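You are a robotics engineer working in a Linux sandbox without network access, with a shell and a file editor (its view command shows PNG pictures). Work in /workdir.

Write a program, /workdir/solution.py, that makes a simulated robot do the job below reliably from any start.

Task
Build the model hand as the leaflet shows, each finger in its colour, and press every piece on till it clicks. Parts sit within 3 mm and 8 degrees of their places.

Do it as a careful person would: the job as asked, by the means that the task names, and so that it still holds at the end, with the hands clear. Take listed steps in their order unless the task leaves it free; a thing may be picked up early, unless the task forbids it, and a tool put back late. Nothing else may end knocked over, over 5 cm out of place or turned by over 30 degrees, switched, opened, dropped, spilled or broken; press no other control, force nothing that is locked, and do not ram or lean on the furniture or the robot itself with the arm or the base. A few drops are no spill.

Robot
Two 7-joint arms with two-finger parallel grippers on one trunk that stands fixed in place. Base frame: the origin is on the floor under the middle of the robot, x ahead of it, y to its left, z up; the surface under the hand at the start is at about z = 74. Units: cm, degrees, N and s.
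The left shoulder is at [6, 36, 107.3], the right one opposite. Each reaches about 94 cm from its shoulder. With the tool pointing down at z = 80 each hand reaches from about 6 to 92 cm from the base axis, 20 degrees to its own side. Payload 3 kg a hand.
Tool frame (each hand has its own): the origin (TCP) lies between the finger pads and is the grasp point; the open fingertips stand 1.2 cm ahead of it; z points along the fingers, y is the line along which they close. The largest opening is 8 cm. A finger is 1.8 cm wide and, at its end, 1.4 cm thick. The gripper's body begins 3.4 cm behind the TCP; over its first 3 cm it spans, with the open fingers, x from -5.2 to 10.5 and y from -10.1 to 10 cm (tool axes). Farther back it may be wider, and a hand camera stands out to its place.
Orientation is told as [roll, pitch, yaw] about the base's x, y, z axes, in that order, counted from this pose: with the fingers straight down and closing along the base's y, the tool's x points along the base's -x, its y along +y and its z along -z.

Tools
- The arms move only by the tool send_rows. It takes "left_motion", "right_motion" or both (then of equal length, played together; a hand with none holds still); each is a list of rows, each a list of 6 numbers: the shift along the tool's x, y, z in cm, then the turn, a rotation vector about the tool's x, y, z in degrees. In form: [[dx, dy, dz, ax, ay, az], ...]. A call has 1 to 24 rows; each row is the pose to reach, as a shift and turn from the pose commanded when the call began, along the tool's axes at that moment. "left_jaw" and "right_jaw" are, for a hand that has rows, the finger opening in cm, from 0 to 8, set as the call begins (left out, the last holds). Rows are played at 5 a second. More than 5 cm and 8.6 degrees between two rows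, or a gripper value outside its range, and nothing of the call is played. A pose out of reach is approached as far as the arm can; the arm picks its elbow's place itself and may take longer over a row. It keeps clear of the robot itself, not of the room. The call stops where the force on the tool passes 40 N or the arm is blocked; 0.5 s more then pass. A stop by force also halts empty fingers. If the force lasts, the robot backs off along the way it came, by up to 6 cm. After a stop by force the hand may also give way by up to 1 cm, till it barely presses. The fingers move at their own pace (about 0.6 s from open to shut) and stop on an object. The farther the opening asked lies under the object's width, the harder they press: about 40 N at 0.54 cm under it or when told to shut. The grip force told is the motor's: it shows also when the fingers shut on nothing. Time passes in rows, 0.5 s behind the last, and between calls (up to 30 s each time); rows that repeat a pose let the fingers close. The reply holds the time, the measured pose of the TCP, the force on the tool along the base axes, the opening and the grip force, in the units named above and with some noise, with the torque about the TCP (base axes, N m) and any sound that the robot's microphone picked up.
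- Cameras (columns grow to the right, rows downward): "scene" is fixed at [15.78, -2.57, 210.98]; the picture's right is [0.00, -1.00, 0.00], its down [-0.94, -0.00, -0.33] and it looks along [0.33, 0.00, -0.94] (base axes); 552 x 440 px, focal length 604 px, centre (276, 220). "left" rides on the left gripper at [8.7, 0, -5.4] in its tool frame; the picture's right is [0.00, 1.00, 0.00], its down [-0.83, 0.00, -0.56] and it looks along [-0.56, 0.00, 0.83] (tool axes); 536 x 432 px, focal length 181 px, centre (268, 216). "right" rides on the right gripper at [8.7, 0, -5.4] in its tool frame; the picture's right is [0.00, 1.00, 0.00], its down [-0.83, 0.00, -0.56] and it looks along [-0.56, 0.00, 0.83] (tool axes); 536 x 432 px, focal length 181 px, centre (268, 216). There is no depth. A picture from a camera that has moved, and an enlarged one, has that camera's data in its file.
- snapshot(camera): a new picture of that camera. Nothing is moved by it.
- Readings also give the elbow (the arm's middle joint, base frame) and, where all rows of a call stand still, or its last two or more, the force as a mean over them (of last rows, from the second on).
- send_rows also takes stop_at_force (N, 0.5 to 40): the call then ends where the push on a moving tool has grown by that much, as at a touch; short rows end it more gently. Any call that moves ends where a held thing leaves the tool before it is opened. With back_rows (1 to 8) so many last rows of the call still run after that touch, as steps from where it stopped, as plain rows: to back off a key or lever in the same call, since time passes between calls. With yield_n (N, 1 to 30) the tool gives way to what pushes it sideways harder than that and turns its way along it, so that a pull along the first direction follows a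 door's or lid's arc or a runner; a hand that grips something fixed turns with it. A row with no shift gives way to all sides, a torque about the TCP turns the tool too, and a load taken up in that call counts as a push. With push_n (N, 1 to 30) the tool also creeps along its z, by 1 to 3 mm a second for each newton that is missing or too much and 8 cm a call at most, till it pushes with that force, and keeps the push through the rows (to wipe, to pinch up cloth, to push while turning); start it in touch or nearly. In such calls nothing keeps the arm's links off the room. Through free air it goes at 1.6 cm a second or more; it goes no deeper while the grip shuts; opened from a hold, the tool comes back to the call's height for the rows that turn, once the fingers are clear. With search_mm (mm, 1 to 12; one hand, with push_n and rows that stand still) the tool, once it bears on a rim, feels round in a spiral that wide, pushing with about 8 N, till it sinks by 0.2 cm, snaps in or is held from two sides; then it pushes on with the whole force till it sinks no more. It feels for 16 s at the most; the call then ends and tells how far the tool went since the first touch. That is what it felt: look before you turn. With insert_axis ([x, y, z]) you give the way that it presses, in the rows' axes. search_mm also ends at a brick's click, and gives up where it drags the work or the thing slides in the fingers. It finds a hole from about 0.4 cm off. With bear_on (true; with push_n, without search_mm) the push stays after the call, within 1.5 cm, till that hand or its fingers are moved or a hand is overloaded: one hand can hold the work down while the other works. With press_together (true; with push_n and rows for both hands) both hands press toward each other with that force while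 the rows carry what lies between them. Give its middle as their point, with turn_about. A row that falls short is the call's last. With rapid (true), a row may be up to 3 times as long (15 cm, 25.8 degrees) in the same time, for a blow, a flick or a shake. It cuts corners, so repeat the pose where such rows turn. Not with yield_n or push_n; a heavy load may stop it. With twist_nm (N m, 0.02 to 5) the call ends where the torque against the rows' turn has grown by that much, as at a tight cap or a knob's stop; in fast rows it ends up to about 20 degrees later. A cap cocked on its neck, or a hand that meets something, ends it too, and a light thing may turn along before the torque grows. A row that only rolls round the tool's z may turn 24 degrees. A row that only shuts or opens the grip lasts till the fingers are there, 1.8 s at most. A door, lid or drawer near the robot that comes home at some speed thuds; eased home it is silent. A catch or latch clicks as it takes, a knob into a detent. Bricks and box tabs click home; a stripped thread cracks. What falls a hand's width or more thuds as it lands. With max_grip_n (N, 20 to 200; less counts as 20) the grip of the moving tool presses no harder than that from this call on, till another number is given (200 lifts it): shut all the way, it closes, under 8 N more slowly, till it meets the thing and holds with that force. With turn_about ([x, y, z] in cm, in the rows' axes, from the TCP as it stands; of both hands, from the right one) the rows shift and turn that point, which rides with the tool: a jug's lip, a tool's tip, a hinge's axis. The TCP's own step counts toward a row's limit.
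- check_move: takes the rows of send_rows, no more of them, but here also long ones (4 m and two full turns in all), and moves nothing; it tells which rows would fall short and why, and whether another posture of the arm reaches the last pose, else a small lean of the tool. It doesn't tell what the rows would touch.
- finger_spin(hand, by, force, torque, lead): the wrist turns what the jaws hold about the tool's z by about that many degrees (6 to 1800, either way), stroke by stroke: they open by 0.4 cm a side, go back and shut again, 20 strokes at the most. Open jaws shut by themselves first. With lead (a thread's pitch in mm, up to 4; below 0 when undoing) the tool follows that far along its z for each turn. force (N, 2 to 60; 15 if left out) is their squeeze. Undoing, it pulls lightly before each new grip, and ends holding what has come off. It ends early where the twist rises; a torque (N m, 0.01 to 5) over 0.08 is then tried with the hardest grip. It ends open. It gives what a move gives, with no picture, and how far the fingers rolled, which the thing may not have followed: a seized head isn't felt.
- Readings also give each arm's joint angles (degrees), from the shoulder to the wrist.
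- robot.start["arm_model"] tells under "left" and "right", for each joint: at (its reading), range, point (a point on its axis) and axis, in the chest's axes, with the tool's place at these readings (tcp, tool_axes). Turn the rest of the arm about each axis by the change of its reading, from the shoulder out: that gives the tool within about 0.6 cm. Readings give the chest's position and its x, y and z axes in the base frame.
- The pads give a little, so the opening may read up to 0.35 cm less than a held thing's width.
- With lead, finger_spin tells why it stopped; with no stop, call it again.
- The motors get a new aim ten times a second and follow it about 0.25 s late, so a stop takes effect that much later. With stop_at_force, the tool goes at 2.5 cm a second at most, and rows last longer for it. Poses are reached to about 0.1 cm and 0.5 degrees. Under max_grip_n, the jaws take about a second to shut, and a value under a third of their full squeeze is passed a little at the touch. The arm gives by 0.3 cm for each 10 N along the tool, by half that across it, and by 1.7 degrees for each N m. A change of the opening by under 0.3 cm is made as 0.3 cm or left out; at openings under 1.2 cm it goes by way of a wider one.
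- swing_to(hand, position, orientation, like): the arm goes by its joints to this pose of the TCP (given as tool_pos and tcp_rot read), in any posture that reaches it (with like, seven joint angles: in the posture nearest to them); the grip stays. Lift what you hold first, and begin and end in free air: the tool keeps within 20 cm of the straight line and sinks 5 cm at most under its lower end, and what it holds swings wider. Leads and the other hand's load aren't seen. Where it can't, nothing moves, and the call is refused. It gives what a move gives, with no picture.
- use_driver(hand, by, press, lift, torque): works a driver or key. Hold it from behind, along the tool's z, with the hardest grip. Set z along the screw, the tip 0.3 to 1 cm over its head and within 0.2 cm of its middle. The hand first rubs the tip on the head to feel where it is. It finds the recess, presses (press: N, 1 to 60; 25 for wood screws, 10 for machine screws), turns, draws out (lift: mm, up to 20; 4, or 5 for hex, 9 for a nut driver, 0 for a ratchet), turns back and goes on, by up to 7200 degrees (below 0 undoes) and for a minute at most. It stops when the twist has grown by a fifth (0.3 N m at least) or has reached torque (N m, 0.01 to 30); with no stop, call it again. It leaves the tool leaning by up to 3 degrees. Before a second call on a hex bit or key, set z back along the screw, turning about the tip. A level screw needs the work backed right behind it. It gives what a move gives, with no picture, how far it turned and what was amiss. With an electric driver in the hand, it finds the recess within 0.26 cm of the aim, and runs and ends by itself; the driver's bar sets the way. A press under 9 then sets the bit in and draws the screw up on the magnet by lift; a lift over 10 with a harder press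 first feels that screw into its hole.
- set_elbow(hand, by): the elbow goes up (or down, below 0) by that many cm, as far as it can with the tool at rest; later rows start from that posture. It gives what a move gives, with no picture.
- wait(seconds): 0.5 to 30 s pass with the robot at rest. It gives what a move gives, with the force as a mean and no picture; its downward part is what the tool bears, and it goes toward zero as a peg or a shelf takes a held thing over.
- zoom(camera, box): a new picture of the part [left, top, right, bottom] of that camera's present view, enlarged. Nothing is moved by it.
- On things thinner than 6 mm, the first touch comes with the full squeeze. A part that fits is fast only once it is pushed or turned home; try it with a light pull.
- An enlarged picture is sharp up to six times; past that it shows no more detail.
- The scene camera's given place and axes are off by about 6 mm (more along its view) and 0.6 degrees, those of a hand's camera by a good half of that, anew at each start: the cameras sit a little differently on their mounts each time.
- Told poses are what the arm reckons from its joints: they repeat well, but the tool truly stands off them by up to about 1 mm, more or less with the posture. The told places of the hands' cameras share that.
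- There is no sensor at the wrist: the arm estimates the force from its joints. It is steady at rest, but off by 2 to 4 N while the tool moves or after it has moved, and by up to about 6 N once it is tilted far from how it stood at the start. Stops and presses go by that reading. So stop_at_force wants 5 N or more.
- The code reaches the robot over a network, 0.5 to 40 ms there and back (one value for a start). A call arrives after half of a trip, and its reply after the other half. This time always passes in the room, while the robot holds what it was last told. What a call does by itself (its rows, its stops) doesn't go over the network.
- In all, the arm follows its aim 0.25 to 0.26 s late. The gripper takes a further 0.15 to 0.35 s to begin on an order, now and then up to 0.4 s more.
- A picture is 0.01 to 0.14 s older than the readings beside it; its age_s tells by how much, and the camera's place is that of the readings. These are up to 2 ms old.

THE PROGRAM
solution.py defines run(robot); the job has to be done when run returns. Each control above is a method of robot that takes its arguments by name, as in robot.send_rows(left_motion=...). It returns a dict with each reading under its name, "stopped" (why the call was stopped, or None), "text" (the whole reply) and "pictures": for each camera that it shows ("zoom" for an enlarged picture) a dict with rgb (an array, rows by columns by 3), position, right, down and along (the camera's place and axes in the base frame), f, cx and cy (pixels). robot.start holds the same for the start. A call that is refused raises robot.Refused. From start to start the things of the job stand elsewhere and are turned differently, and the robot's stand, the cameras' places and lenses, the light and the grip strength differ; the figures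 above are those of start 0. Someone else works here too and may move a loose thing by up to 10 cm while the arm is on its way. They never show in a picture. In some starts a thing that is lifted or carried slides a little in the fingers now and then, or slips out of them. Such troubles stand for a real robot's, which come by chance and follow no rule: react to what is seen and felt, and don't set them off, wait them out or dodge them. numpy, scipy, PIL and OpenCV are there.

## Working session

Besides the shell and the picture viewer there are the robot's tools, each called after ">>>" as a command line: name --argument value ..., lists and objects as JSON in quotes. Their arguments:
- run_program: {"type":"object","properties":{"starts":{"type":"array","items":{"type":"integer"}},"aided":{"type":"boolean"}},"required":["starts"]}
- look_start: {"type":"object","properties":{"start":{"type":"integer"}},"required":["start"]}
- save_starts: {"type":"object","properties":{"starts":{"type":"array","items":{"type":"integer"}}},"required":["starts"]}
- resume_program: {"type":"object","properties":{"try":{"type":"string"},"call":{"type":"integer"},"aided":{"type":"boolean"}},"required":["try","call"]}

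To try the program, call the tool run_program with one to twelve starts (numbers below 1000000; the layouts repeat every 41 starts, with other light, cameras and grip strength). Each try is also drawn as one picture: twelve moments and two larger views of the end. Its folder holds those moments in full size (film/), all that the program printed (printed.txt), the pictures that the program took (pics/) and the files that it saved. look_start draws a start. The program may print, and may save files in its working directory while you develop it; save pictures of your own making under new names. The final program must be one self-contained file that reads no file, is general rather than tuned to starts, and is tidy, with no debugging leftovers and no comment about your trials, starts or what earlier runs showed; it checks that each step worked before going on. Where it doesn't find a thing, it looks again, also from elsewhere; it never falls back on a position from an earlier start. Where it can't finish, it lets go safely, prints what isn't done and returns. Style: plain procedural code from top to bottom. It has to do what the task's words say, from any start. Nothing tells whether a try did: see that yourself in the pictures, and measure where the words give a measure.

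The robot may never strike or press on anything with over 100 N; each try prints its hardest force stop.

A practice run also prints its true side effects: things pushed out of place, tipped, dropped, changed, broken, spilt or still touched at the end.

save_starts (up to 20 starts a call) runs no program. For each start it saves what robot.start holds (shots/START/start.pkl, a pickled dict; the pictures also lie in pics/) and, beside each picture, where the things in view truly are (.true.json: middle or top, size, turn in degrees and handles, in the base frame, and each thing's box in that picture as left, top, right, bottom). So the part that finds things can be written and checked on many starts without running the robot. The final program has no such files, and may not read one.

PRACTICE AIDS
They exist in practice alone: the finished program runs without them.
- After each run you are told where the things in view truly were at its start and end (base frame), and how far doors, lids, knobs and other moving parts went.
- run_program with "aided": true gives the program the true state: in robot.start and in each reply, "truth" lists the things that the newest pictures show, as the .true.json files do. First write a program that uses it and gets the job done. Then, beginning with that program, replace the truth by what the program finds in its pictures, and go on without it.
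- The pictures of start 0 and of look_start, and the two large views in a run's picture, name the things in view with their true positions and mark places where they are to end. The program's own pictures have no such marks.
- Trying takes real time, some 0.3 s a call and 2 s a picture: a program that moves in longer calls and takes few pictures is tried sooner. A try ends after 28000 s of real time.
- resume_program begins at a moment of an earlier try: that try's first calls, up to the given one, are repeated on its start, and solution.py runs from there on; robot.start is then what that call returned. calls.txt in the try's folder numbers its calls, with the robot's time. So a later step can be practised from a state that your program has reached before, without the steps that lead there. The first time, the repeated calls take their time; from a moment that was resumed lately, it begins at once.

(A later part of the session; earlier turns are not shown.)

```bash
cd /workdir; ls; wc -l dev/*.py; cat dev/p1_models.py
```

```text
dev
pics
runs
scenes
shots
solution.py
start0
tmp
   17 dev/build.py
   79 dev/debug.py
   76 dev/lib.py
  179 dev/p1_models.py
  201 dev/p2_see.py
  253 dev/p3_find.py
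  384 dev/p4_plan.py
  198 dev/p5_move.py
  182 dev/p6_look.py
  308 dev/p7_job.py
 1877 total
"""Builds the model hand: palm on the stand, then thumb, knuckles, middle joints and tips.

Units are cm and degrees. A pose is a 4 x 4 matrix, a shape a list of convex
parts (arrays of corners), and a cloud an array of points on surfaces.
"""
import itertools

import cv2
import numpy as np
from scipy import ndimage
from scipy.optimize import linear_sum_assignment
from scipy.spatial import ConvexHull, cKDTree
from scipy.spatial.distance import cdist
from scipy.spatial.transform import Rotation

# ---------------------------------------------------------------- the kit

TABLE = 74.0
SIDE = {'left': 1, 'right': -1}
OTHER = {'left': 'right', 'right': 'left'}

# (colour, kind): radius, length of the body, radius of the peg on top; in the leaflet's order.
PIECES = {
    ('red', 'knuckle'): (1.10, 3.1, 0.375), ('red', 'tip'): (1.00, 3.0, 0),
    ('orange', 'knuckle'): (0.98, 3.7, 0.375), ('yellow', 'knuckle'): (0.98, 4.1, 0.375),
    ('green', 'knuckle'): (0.98, 3.8, 0.375), ('blue', 'knuckle'): (0.93, 3.1, 0.375),
    ('orange', 'middle'): (0.90, 2.4, 0.3), ('yellow', 'middle'): (0.90, 2.7, 0.3),
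    ('green', 'middle'): (0.90, 2.5, 0.3), ('blue', 'middle'): (0.85, 2.1, 0.3),
    ('orange', 'tip'): (0.83, 2.4, 0), ('yellow', 'tip'): (0.83, 2.5, 0),
    ('green', 'tip'): (0.83, 2.4, 0), ('blue', 'tip'): (0.78, 2.2, 0),
}
PEG = 0.8
# The palm's frame: origin under the wrist, x from the thumb to the little finger, z up.
PALM_PEGS = {'red': (-6.8, 3.6), 'orange': (-3.45, 8.4), 'yellow': (-1.15, 8.7),
             'green': (1.15, 8.4), 'blue': (3.45, 7.7)}
PALM_FACES = [
    [(-2.4, 0), (2.45, 0), (3.9, 1.8), (4.25, 2.55), (4.6, 7.7), (-4.6, 7.7), (-4.6, 0.75)],
    [(-4.5, 0.7), (-7.7, 2.5), (-7.9, 2.75), (-8.0, 3.6), (-4.5, 3.6)],
    [(-5.4, 3.55), (-4.6, 4.6), (-4.0, 4.6), (-4.0, 3.55)],
    [(-4.6, 7.0), (-4.6, 8.4), (2.3, 8.4), (2.3, 7.0)],
    [(-2.3, 8.0), (-2.3, 8.7), (0, 8.7), (0, 8.0)],
]
PALM_MIDDLE = np.array([-0.7, 0, 4.5])
STUMP_TOP = 6.2


# ---------------------------------------------------------------- poses and shapes

def unit(v):
    return np.asarray(v, float) / np.linalg.norm(v)


def heading(v):
    return np.degrees(np.arctan2(v[1], v[0]))


def wrap(angle):
    return (angle + 180) % 360 - 180


def shift(x=0.0, y=0.0, z=0.0):
    T = np.eye(4)
    T[:3, 3] = x, y, z
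    return T


def turn(x=0.0, y=0.0, z=0.0):
    """The pose that turns by this rotation vector."""
    T = np.eye(4)
    T[:3, :3] = cv2.Rodrigues(np.radians([x, y, z], dtype=float))[0]
    return T


def turn_of(T):
    return Rotation.from_matrix(T[:3, :3]).as_rotvec(degrees=True)


def turning(a, b):
    """The smallest turn that takes the direction a to b."""
    return turn(*Rotation.align_vectors(b, a)[0].as_rotvec(degrees=True))


def apart(a, b):
    """The distance and the angle between two poses."""
    return np.linalg.norm(a[:3, 3] - b[:3, 3]), np.linalg.norm(turn_of(np.linalg.inv(a) @ b))


def apply(T, points):
    return np.asarray(points) @ T[:3, :3].T + T[:3, 3]


def placed(T, shape):
    return [apply(T, part) for part in shape]


def lowest(T, parts):
    return apply(T, np.vstack(parts))[:, 2].min()


def raised(T, by):
    return shift(z=by) @ T


DOWN = turn(y=180)


def tool_pose(point, yaw, pitch=0.0):
    """Fingers closing level; with pitch > 0 they point along yaw, the camera underneath."""
    return shift(*point) @ turn(z=yaw) @ turn(y=-pitch) @ DOWN


def box(x0, x1, y0, y1, z0, z1):
    return np.array([(x, y, z) for x in (x0, x1) for y in (y0, y1) for z in (z0, z1)], float)


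def turned(profile, x=0.0, y=0.0):
    """A round convex part with an upright axis, from its (height, radius) profile."""
    a = np.radians(np.arange(0, 360, 18))
    return np.vstack([np.c_[x + r * np.cos(a), y + r * np.sin(a), z + 0 * a] for z, r in profile])


def peg(x, z, radius, length=PEG):
    return turned([(z - 0.3, radius), (z + length - 0.1, radius), (z + length, radius - 0.1)], x)


def piece_shape(radius, length, peg_radius):
    """A finger piece, its socket at the origin and its axis along z."""
    foot = [(0, 0.87 * radius), (0.2, radius)]
    if not peg_radius:
        dome = [(length - radius + radius * np.sin(a), radius * np.cos(a)) for a in np.radians(range(0, 91, 15))]
        return [turned(foot + dome)]
    waist = length / 2
    return [turned(foot + [(waist + 0.05, 0.9 * radius)]),
            turned([(waist - 0.05, 0.9 * radius), (length - 0.4, radius), (length, 0.85 * radius)]),
            peg(0, length, peg_radius)]


SHAPES = {name: piece_shape(*sizes) for name, sizes in PIECES.items()}
SHAPES['palm'] = ([np.array([(x, y, z) for x, z in face for y in (-1.2, 1.2)]) for face in PALM_FACES]
                  + [peg(x, z, 0.45) for x, z in PALM_PEGS.values()])
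# The stand has the palm's axes: the thick peg is on the thumb's side, at -x.
STAND_BASE = [box(-7, 7, -5, 5, 0, 2)]
STUMP = [np.vstack([turned([(2, 1)]) * (3.0, 2.1, 1), turned([(STUMP_TOP, 1)]) * (2.4, 1.5, 1)]),
         peg(-1, STUMP_TOP, 0.6, 1.4), peg(1, STUMP_TOP, 0.4, 1.4)]
SHAPES['stand'] = STAND_BASE + STUMP
# What else stands on the table: two dowel boards, the palm's rack and the leaflet on its easel.
for name, half, pins in (('long board', 10.5, (-7.5, -2.5, 2.5, 7.5)), ('short board', 8.0, (-5, 0, 5))):
    SHAPES[name] = [box(-half, half, -5.25, 5.25, 0, 0.9)] + [peg(x, 0.9, 0.3) + (0, y, 0) for x in pins for y in (-2.8, 2.8)]
SHAPES['rack'] = [box(-4.8, 4.8, -3.5, 3.5, 0, 0.8), box(-4.5, 4.5, 1.3, 2.1, 0, 3.2), box(-4.5, 4.5, -2.1, -1.3, 0, 3.2)]
SHAPES['leaflet'] = [np.vstack([box(0, 14, -21, 21, 0, 0), box(7, 10, -21, 21, 28, 28)])]


def places(stand):
    """Where each part belongs with the stand at this pose."""
    found = {'stand': stand, 'palm': stand @ shift(z=STUMP_TOP)}
    tops = {colour: found['palm'] @ shift(x, 0, z) for colour, (x, z) in PALM_PEGS.items()}
    for name, (_, length, _) in PIECES.items():
        found[name] = tops[name[0]]
        tops[name[0]] = found[name] @ shift(z=length)
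    return found


SHAPES['model'] = [part for name, T in places(np.eye(4)).items() for part in placed(T, SHAPES[name])]


def finger_shape(gap, sweep=0.0):
    """Both fingers in the tool frame; sweep adds the room that each crosses as it shuts."""
    inner, outer = gap / 2 - sweep, gap / 2
    finger = np.vstack([box(-0.9, 0.9, inner, outer + 1.4, 1.2, 1.2), box(-1.05, 1.05, inner, outer + 2.6, -3.4, -3.4)])
    return [finger, finger * (1, -1, 1)]


GRIPPER_BODY = [box(-1.9, 1.9, -10.1, 10.1, -9.5, -3.4), box(-5.2, -1.9, -1.6, 1.6, -8.5, -5.0),
                box(7.5, 11.0, -1.8, 1.8, -8.7, -5.1), box(1.9, 9.0, -1.2, 1.2, -10.5, -7.0),
                box(-4.4, 4.4, -4.4, 4.4, -16.0, -10.5)]
# The dark pads at the widest opening, and the camera's nominal mount, in the tool frame.
PAD = np.array([(0.74, 5.0, 1.08), (0.71, 4, 1.11), (-0.56, 4, 1.12), (-0.85, 4, 0.59), (-0.85, 4, -0.55),
                (-0.86, 4.85, -0.55), (0.74, 5.0, -0.49)])
MOUNT = shift(8.651, 0, -5.323) @ turn(y=-34.22) @ turn(z=90)
```

```bash
cd /workdir; cat dev/p4_plan.py
```

```text
# ---------------------------------------------------------------- reach and room

# The arm: from each joint's frame to the next, the joints' ranges, and the part of these that plans keep to.
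LINKS = [shift(), turn(x=-90), shift(y=-31.6) @ turn(x=90), shift(8.25) @ turn(x=90),
         shift(-8.25, 38.4) @ turn(x=-90), turn(x=90) @ turn(z=180), shift(8.8) @ turn(x=90) @ turn(z=180)]
RANGES = np.array([(-164, 164), (-99, 99), (-164, 164), (6, 174), (-164, 164), (-33, 179), (-209, 119)])
EASY = np.array([(-60, 90), (-93, 93), (-70, 70), (12, 168), (-135, 135), (-15, 173), (-197, 107)])
# Postures, all but the last joint, with the tool upright over the arm's own side of the table: low and high.
HOMES = [(5, 10, 0, 135, 0, 35), (5, -10, 0, 130, 0, 60)]
NEVER = (np.inf, None)
REGRIP = 200


def spare_of(joints, ranges):
    return np.minimum(joints - ranges[:, 0], ranges[:, 1] - joints).min(-1)


def strain_of(joints):
    """How awkward a posture is: twisted, stretched, folded or near the end of a joint's range."""
    return (abs(joints - (15, 0, 0, 0, 0, 0, 0)) @ (0.2, 0, 0.4, 0, 0.1, 0, 0)
            + 4 * np.maximum(0, abs(joints[..., 3] - 102) - 47) + 4 * np.maximum(0, 16 - spare_of(joints, EASY)))


def forward(arm, joints):
    """The tool's pose at these joint angles, and each joint's place and axis."""
    T, points, axes = shift(*arm['shoulder']), [], []
    for link, angle, sign in zip(LINKS, joints, -np.array([arm['side'], -1, arm['side'], 1, arm['side'], 1, arm['side']])):
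        T = T @ link @ turn(z=sign * angle)
        points.append(T[:3, 3])
        axes.append(sign * T[:3, 2])
    return T @ shift(z=20.7), np.array(points), np.array(axes)


def track(arm, joints, poses):
    """The postures that rows through these poses lead to, as the arm moves its joints the least; they end where it can't follow."""
    postures, least = [], min(3, spare_of(joints, RANGES) - 0.5)
    for goal in poses:
        for share in (0.3, 0.5, 1, 1):
            T, points, axes = forward(arm, joints)
            J = np.c_[np.cross(axes, T[:3, 3] - points) / 100, axes]
            error = np.r_[np.degrees(goal - T)[:3, 3] / 100, turn_of(goal @ np.linalg.inv(T))]
            joints = joints + share * J @ np.linalg.solve(J.T @ J + 1e-5 * np.eye(6), error)
        if spare_of(joints, RANGES) < least or np.linalg.norm(error) > 0.5:
            break
        postures.append(joints)
    return postures


def posture(arm, T):
    """The arm's easiest posture for this tool pose: (strain, joint angles)."""
    mirror = -arm['side']
    q7 = mirror * np.radians(np.arange(*EASY[6], 3))[:, None]
    z6 = T[:3, 2]
    x6 = np.cos(q7) * T[:3, 0] - np.sin(q7) * T[:3, 1]
    y6 = np.sin(q7) * T[:3, 0] + np.cos(q7) * T[:3, 1]
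    span = T[:3, 3] - 20.7 * z6 + 8.8 * x6 - arm['shoulder']
    found = []
    with np.errstate(invalid='ignore'):
        q4 = np.radians(26.76) + np.arccos(((span ** 2).sum(1, keepdims=True) - 32.66 ** 2 - 39.276 ** 2) / (2 * 32.66 * 39.276))
        across = 8.25 * np.cos(q4) - 31.6 * np.sin(q4) - 8.25
        along = 8.25 * np.sin(q4) + 31.6 * np.cos(q4) + 38.4
        a, b = span @ z6[:, None], -(span * x6).sum(1, keepdims=True)
        for branch in (1, -1):
            q6 = (np.arctan2(b, a) + branch * np.arccos(along / np.hypot(a, b)) + np.pi / 2) % (2 * np.pi) - np.pi / 2
            z4 = np.cos(q6) * z6 - np.sin(q6) * x6
            x4 = (span - along * z4) / across
            y4 = np.cross(z4, x4)
            q5 = np.arctan2(-(y6 * x4).sum(1), (y6 * y4).sum(1))
            z3, x3 = np.cos(q4) * z4 - np.sin(q4) * x4, np.sin(q4) * z4 + np.cos(q4) * x4
            for lean in (1, -1):
                q1, q3 = np.arctan2(lean * z3[:, 1], lean * z3[:, 0]), np.arctan2(lean * y4[:, 2], -lean * x3[:, 2])
                found.append(np.c_[mirror * q1, lean * np.arccos(z3[:, 2]), mirror * q3, q4, mirror * q5, q6, mirror * q7])
        found = np.degrees(np.vstack(found))
        found = found[spare_of(found, EASY) > 0]
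    return (strain_of(found).min(), found[strain_of(found).argmin()]) if len(found) else NEVER


def limbs_at(arm, joints):
    """The middles of balls that cover the elbow, the wrist and the forearm, which bulges to one side of the wrist."""
    T, points, axes = forward(arm, joints)
    forearm = np.linspace(points[3], points[4], 9)
    bulge = forearm[4:] - arm['side'] * np.outer((2.5, 4.5, 6, 7, 7.5), axes[5])
    return np.vstack([forearm, bulge, points[3] + 4 * axes[3], points[3] - 4 * axes[3], apply(T, [(0, 0, -23.5), (0, 0, -19)])])


def surface(parts, step):
    """Points spread over the faces of these convex parts."""
    points = []
    for part in parts:
        for a, b, c in part[ConvexHull(part).simplices]:
            count = int(max(map(np.linalg.norm, (b - a, c - b, a - c))) / step * 1.5) + 1
            i, j = np.tril_indices(count + 1)
            points.append(a + np.outer(i / count, b - a) + np.outer(j / count, c - b))
    points = np.vstack(parts + points)
    return points[np.unique(np.rint(points / step), axis=0, return_index=True)[1]]


def solids(parts):
    """Each convex part as its corners and the planes of its faces."""
    return [(part, np.unique(ConvexHull(part).equations.round(4), axis=0)) for part in parts]


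CLOUDS = {name: surface(parts, 0.25 if name in PIECES else 1.5 if name == 'leaflet' else 0.4) for name, parts in SHAPES.items()}
GRIPPER_CLOUD = surface(GRIPPER_BODY + finger_shape(8), 1.0)
BODY = solids(GRIPPER_BODY)
BALL = 6 * Rotation.create_group('I').apply(unit((1, 2, 3)))


def rest_pose(hand):
    return tool_pose((54, 34 * SIDE[hand], 107), -110 * SIDE[hand])


def camera_at(eye, yaw, slant):
    """The tool pose that has the camera at eye, looking along yaw and by slant off straight down."""
    return tool_pose(eye, yaw, slant - 34.2) @ shift(*-MOUNT[:3, 3])


def gripper_cloud(T, name=None, grip=None):
    """Points on a gripper at this pose and on what it holds."""
    return np.vstack([apply(T, GRIPPER_CLOUD)] + ([apply(T @ grip, CLOUDS[name])] if name else []))


def obstacles(job, hand, without=()):
    """Points on the things that this hand must keep off, and on the other hand at rest."""
    cloud = np.vstack([apply(T, CLOUDS[name]) for name, T in job['things'].items() if name not in without]
                      + [gripper_cloud(rest_pose(OTHER[hand]))])
    return cloud[cloud[:, 2] > TABLE + 0.1]


def clearance(cloud, T, bodies, enough=3.0):
    """The least distance from the points to these solids at the pose T."""
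    corners = apply(T, np.vstack([part for part, _ in bodies]))
    near = cloud[cloud[:, 2] > corners[:, 2].min() - enough]
    near = near[((near > corners.min(0) - enough) & (near < corners.max(0) + enough)).all(1)]
    local = (near - T[:3, 3]) @ T[:3, :3]
    for part, faces in bodies:
        close = local[((local > part.min(0) - enough) & (local < part.max(0) + enough)).all(1)]
        enough = (close @ faces[:, :3].T + faces[:, 3]).max(1).min(initial=enough)
    return enough


def limb_room(job, limbs, cloud):
    """The room round the arm, less what its rough shape may be off by."""
    high = cloud[cloud[:, 2] > limbs[:, 2].min() - 11][::5]
    return min(cdist(high, limbs).min(initial=np.inf), limbs[:, 2].min() - TABLE, job['edges']['left'] - limbs[:, 1].max() - 1) - 7.5


def arm_room(job, T, limbs, cloud):
    """The room round the gripper's body and the arm."""
    corners = apply(T, np.vstack(GRIPPER_BODY))
    return min(limb_room(job, limbs, cloud), clearance(cloud, T, BODY) - 0.4, corners[:, 2].min() - TABLE - 0.4,
               job['edges']['left'] - corners[:, 1].max() - 2)


def effort(job, hand, T, cloud, fingers, beat=np.inf):
    """The arm's strain at this tool pose plus a charge for little room; inf where it can't be done or can't beat that."""
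    strain, joints = posture(job[hand], T)
    if strain >= beat or posture(job[hand], raised(T, 5))[1] is None:
        return np.inf
    tips = lowest(T, [part for part, _ in fingers])
    room = min(clearance(cloud[cloud[:, 2] > tips - 0.08], T, fingers, 1.0), arm_room(job, T, limbs_at(job[hand], joints), cloud))
    return strain + 150 * max(0, 1 - room / 0.8) ** 2 + 300 * (room < 0.05) if room > -0.15 else np.inf


# ---------------------------------------------------------------- choosing grips

def seatable(name, grip, leeway=0.0):
    """Whether a part held in this pose (in the tool frame) can be pressed home; leeway (cm) widens the limits."""
    tcp = np.linalg.inv(grip)[:3, 3]
    lean = np.degrees(np.arccos(np.clip(-grip[2, 2], -1, 1))) - 50 * leeway
    if name == 'palm':
        return abs(grip[1, 1]) > 0.98 and lean < 32 and abs(tcp[0]) < 1.8 + 3 * leeway and tcp[2] > 4.5
    return (abs(grip[1, 2]) < 0.1 and lean < 72 and 0.9 - leeway < tcp[2] < PIECES[name][1] + 0.3 + leeway
            and np.hypot(*tcp[:2]) < 1.25 + leeway)


def plan_watch(job, hand, name, T):
    """The pose from which this hand's camera looks along the closing line of the other, seating a part at the pose T: (effort, pose)."""
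    point = apply(places(job['site'])[name], (0, 0, 2.3))
    eye = point + 27 * T[:3, 1] * np.sign(T[1, 1]) * SIDE[hand] + 4 * T[:3, 2] * (1, 1, 0) + (0, 0, 4 if name in PIECES else 16)
    poses = {off: camera_at(eye, heading(point - eye) + off, 62) for off in range(-36, 37, 12)}
    return min(((1.5 * abs(off) + posture(job[hand], pose)[0], pose) for off, pose in poses.items()), key=lambda plan: plan[0])


def plan_seat(job, hand, name, grip, like=None):
    """The easiest tool pose, if possible like a given one, that has the held part in its place: (effort, pose)."""
    if not seatable(name, grip, 0.2):
        return NEVER
    model = places(job['site'])
    earlier = dict(itertools.takewhile(lambda part: part[0] != name, model.items()))
    cloud = obstacles(with_things(job, earlier), hand, [name, 'model'])
    cloud = cloud[cloud[:, 2] > TABLE + 2.5]
    width = 2.4 if name == 'palm' else 1.85 * PIECES[name][0]
    fingers = solids(finger_shape(width + 1.3, 0.65))
    best = NEVER
    spin = heading((np.linalg.inv(grip))[:3, 1]) - 90
    for yaw in [spin] if name == 'palm' else sorted(range(-180, 180, 6), key=lambda yaw: abs(wrap(2 * yaw))):
        T = model[name] @ turn(z=yaw - spin) @ np.linalg.inv(grip)
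        charge = abs(wrap(2 * (yaw - spin * (name == 'palm')))) / 4 if like is None else 4 * apart(T, like)[1]
        cost = charge + effort(job, hand, T, cloud, fingers, best[0] - charge)
        if cost < best[0]:
            best = min(best, (cost + max(0, plan_watch(job, OTHER[hand], name, T)[0] - 40), T), key=lambda plan: plan[0])
    return best


def from_above(point, yaw, pitch, levels=(0, 0.9, 1.8, 3.2)):
    """Tool poses with the pads' middle over this point and the fingertips just above a level; each with the depth of its bite."""
    T = tool_pose(point, yaw, pitch) @ shift(z=-0.3)
    T = raised(T, TABLE + 0.15 - lowest(T, finger_shape(0)))
    return [(raised(T, level), point[2] - TABLE - level) for level in levels if 0.55 < point[2] - TABLE - level < 2.1]


def piece_grips(name, pose):
    """Ways to take a piece: across it, askew or by its ends; each as (charge, tool pose)."""
    radius, length, peg_radius = PIECES[name]
    standing = pose[2, 2] > 0.9
    for way in range(0, 360, 15):
        askew = abs(wrap(2 * way)) / 2
        if askew in (45, 60) and not standing:
            continue
        centre = np.clip(length - 1, 1.4, 2.2) if askew == 0 or standing else (length + 0.8 * bool(peg_radius) * (askew > 45)) / 2
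        for pitch in (-45, -35, -24, 0, 20):
            for aside in (0, -0.5, 0.5):
                yaw = heading(pose[:3, 2]) + way
                point = apply(pose, (0, 0, centre)) + apply(turn(z=yaw), (aside, 0, 0))
                charge = 70 * abs(aside) + (0 if standing else 2.5 * askew if askew < 45 else 260 - 2 * askew)
                for T, bite in from_above(point, yaw, pitch):
                    yield charge + 80 * max(0, 0.75 - bite) + 0.4 * (pitch + 45), T


def palm_grips(pose):
    """Ways to take the palm: by its faces if it stands, by the thumb if it lies."""
    if pose[2, 2] > 0.7:
        for (x, z), yaw, pitch in itertools.product([(0, 6.7), (-1.5, 6.7), (1.5, 6.7), (0, 7.2), (-3.6, 6.7), (3.6, 6.2)], (0, 180), range(-60, 61, 15)):
            for askew in (0, -15, 15, -30, 30) if abs(x) > 3 else (0,):
                yield 10 * abs(x) + abs(pitch) / 2 + 30 * abs(z - 6.7) + 5 * abs(askew), pose @ tool_pose((x, 0, z), yaw + askew, pitch)
    else:
        along = heading(pose[:3, :3] @ (np.cos(np.radians(25)), 0, -np.sin(np.radians(25))))
        for yaw in (along, along + 180):
            for pitch, out in itertools.product((0, 20, -20, -35, -45), (0, 0.35)):
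                for T, bite in from_above(apply(pose, (-7.25 - out, 0, 3.4)), yaw, pitch):
                    yield abs(pitch) / 2 + 60 * out + 100 * max(0, 1.1 - bite), T


def stand_grips(pose):
    for yaw in (0, 180):
        for pitch in (0, -15, 15, -30):
            yield abs(pitch), pose @ tool_pose((0, 0, 5.2), yaw, pitch)


def plan_grip(job, name, hands, only_seatable=False):
    """The best way to take a part: (effort, {hand, tool, opening, width}). A grip from which it can be seated is worth more."""
    pose = job['things'][name]
    own = apply(pose, CLOUDS[name])
    ways = stand_grips(pose) if name == 'stand' else palm_grips(pose) if name == 'palm' else piece_grips(name, pose)
    ways = [(charge, name == 'stand' or seatable(name, np.linalg.inv(T) @ pose), T) for charge, T in ways]
    ways = sorted(((charge + REGRIP * (not direct), direct, T) for charge, direct, T in ways if direct or not only_seatable), key=lambda way: way[0])
    best = NEVER
    for hand in sorted((hand for hand in hands if SIDE[hand] * pose[1, 3] > -18), key=lambda hand: -SIDE[hand] * pose[1, 3]):
        others = obstacles(job, hand, [name])
        for charge, direct, T in ways:
            if charge + 10 > best[0]:
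                break
            charge += 150 * sum(hand == tried['hand'] and np.all(np.less(apart(T, tried['tool']), (1.2, 20))) for tried in job['failed'])
            local = apply(np.linalg.inv(T), own)
            between = (abs(local[:, 0]) < 1.2) & (abs(local[:, 1]) < 3) & (local[:, 2] < 1.3)
            width = np.ptp(local[between, 1])
            centre = local[between, 1].min() + width / 2
            T = T @ shift(y=centre)
            beside = own[abs(local[:, 1] - centre) > width / 2 + 0.4]
            for spare in (0.7, 0.35) if clearance(own, T, BODY) > 0.4 else ():
                fingers = solids(finger_shape(width + 2 * spare, spare))
                cost = charge + 120 * (0.7 - spare) + effort(job, hand, T, others, fingers, best[0] - charge)
                if cost < best[0] and clearance(beside, T, fingers) > 0.08:
                    if direct and name != 'stand':
                        cost += np.clip(plan_seat(job, hand, name, np.linalg.inv(T) @ pose)[0] - 40, 0, REGRIP + 20)
                    if cost < best[0]:
                        best = cost, {'hand': hand, 'tool': T, 'opening': width + 2 * spare, 'width': width}
    return best


def with_things(job, things):
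    """The job as it would be with these things at these poses."""
    return dict(job, things={**job['things'], **things})


def plan_site(job, hand, grip):
    """Where to build: near the robot, the thumb toward it, as far from the other things as can be. Gives (effort, pose)."""
    cloud = obstacles(job, hand, ['stand'])
    fixed = obstacles(job, hand, ['stand', *PIECES])
    base, fingers = solids(STAND_BASE), solids(finger_shape(5))
    loose = np.array([middle(name, T)[:2] for name, T in job['things'].items() if name in PIECES or name == 'palm'])
    best = NEVER
    for x, y in np.mgrid[39:53, -10:11:2].reshape(2, -1).T:
        site = shift(x, y, TABLE)
        beyond = np.linalg.norm(np.maximum(abs(loose - (x, y)) - (7, 5), 0), axis=1)
        cost = 3 * abs(x - 48) + 2 * abs(y) + (np.maximum(0, 10 - beyond) ** 2).sum() + 200 * (clearance(cloud, site, base) < 1)
        if cost < best[0] and x - 9 > job['edges']['near'] and clearance(fixed, site, base) > 1:
            best = min(best, (cost + effort(job, hand, site @ np.linalg.inv(grip), fixed, fingers), site), key=lambda plan: plan[0])
    return best


def plan_aside(job, hand):
    """The tool pose that lays the held part on a free spot from which it is easily taken again: (effort, pose)."""
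    name, grip = job[hand]['load'], job[hand]['grip']
    up = grip[:3, 2]
    if name == 'palm' and abs(grip[1, 1]) < 0.7:
        up = -np.sign(grip[2, 1]) * grip[:3, 1]
    elif name in PIECES and up[2] > -0.85:
        up = unit(up * up[2] - (0, 0, 1))
    level = turning(up, (0, 0, 1))
    level = turn(z=-heading((level @ grip)[:3, 2 if name in PIECES else 0])) @ level
    level = shift(*-middle(name, level @ grip)[:2]) @ level
    level = raised(level, TABLE - min(lowest(level @ grip, SHAPES[name]), lowest(level, finger_shape(0)) - 0.1))
    future = with_things(job, {'model': job['site']})
    cloud, fingers = obstacles(future, hand), solids(finger_shape(job[hand]['gap'] + 1.4))
    spots = np.mgrid[job['edges']['near'] + 9:72:3, 2:42:3].reshape(2, -1).T * (1, SIDE[hand])
    room = cKDTree(cloud[cloud[:, 2] < TABLE + 25, :2]).query(spots)[0] - (3 if name in PIECES else 7)
    cramped = np.maximum(0, 45 - np.linalg.norm(spots - job[hand]['shoulder'][:2], axis=1))
    charges = 10 * np.maximum(0, 6 - room) + 4 * cramped + np.linalg.norm(spots - (56, 20 * SIDE[hand]), axis=1)
    best = NEVER
    for k in [k for k in np.argsort(charges) if room[k] > 0.5][:12]:
        inward = heading(job[hand]['shoulder'][:2] - spots[k])
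        for extra in (0, 35, -35, 70, -70):
            T = shift(*spots[k]) @ turn(z=inward + extra) @ level
            cost = charges[k] + effort(job, hand, T, cloud, fingers, best[0] - charges[k])
            if cost + 10 < best[0]:
                again = plan_grip(with_things(future, {name: T @ grip}), name, [hand], only_seatable=True)[0]
                best = min(best, (cost + min(again, 500), T), key=lambda plan: plan[0])
        if best[0] < charges[k] + 80:
            break
    return best


def plan_drag(job, hand):
    """Tool poses, a row apart, in which the shut fingertips slide the lying palm round the other things to where it can be gripped."""
    pose, shoulder = job['things']['palm'], job[hand]['shoulder']
    rest_of = {name: T for name, T in job['things'].items() if name != 'palm'}
    blocked = ndimage.binary_dilation((height_map(rest_of) > TABLE + 0.2) | ~open_table(job['edges'], rest_of['leaflet']), iterations=4)
    centre, thumb = apply(pose, [PALM_MIDDLE + (0.7, 1.2 * np.sign(pose[2, 1]), 0), (-7, 0, 3)])
    offsets = np.dstack([*np.mgrid[-22:23, -22:23], np.zeros((45, 45))])
    reach, thumb_reach = (np.linalg.norm((offsets + point - shoulder)[..., :2], axis=2) for point in (centre, thumb))
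    toll = 1 + 200 * heights_at(blocked, offsets[:, :, None] + apply(pose, CLOUDS['palm'][::8])).mean(2) + 99 * (reach > max(82, reach[22, 22] + 0.5))
    costs = np.where(offsets.any(2), np.inf, 0)
    for _ in range(22):
        costs = np.minimum(costs, ndimage.minimum_filter(costs, 3) + toll)
    charges = np.where((offsets % 3).any(2) | (costs < 3), np.inf, costs + 4 * np.maximum(0, thumb_reach - 72))
    goals = [np.unravel_index(k, charges.shape) for k in np.argsort(charges, None)[:8]]
    cell = min(goals, key=lambda cell: charges[cell] + min(600, plan_grip(with_things(job, {'palm': shift(*offsets[cell]) @ pose}), 'palm', [hand])[0]) / 4)
    path = [offsets[cell]]
    while costs[cell]:
        near = np.abs(offsets - path[0]).max(2) == 1
        cell = np.unravel_index(np.argmin(np.where(near, costs + np.linalg.norm(offsets, axis=2) / 100, np.inf)), costs.shape)
        path.insert(0, offsets[cell])
    cloud, fingers, best = obstacles(job, hand, ['palm']), solids(finger_shape(0)), NEVER
    for inward, extra, pitch in itertools.product((0, 1.5, 2.7), (0, -20, 20), (-15, -30, -45, -55)):
        T = tool_pose(centre + inward * unit((shoulder - centre) * (1, 1, 0)), heading(shoulder - centre) + extra, pitch) @ shift(0.9, 0, -1.2)
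        cost = 15 * inward + max(effort(job, hand, shift(*offset) @ T, cloud, fingers, best[0]) for offset in path[::3] + path[-1:])
        best = min(best, (cost, [shift(*offset) @ T for offset in path]), key=lambda plan: plan[0])
    return best[1]


def plan_handover(job, giver):
    """Tool poses in the air for the giver and the taker of the palm, the easiest first."""
    taker, grip = OTHER[giver], job[giver]['grip']
    clouds = {hand: obstacles(job, hand) for hand in SIDE}
    clouds = {hand: cloud[cloud[:, 2] < TABLE + 35] for hand, cloud in clouds.items()}
    flat = turn(x=-90 * np.sign(grip[2, 1])) @ shift(*-PALM_MIDDLE)
    takes = [tool_pose((0.5, 0, 6.9), yaw, pitch) for yaw, pitch in ((180, 20), (0, -20))]
    fingers, found = solids(finger_shape(6)), []
    for x, y, lean, yaw in itertools.product((50, 60), (-10, 0, 10), (0, 25, 50), range(0, 360, 15)):
        pose = shift(x, y, 101) @ turn(x=-SIDE[giver] * lean) @ turn(z=yaw) @ flat
        give = pose @ np.linalg.inv(grip)
        give_strain, give_joints = posture(job[giver], give)
        for take in (pose @ T for T in takes if give_strain < 100):
            strain, joints = posture(job[taker], take)
            strain = max(strain, posture(job[taker], take @ shift(z=-7))[0])
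            if strain < 100 and cdist(limbs_at(job[taker], joints), limbs_at(job[giver], give_joints)).min() > 20:
                found.append((give_strain + strain, give, take))
    return [(give, take) for _, give, take in sorted(found, key=lambda plan: plan[0])[:40]
            if effort(job, giver, give, clouds[giver], fingers) < 100
            and effort(job, taker, take, np.vstack([clouds[taker], gripper_cloud(give)]), fingers) < 150]
```

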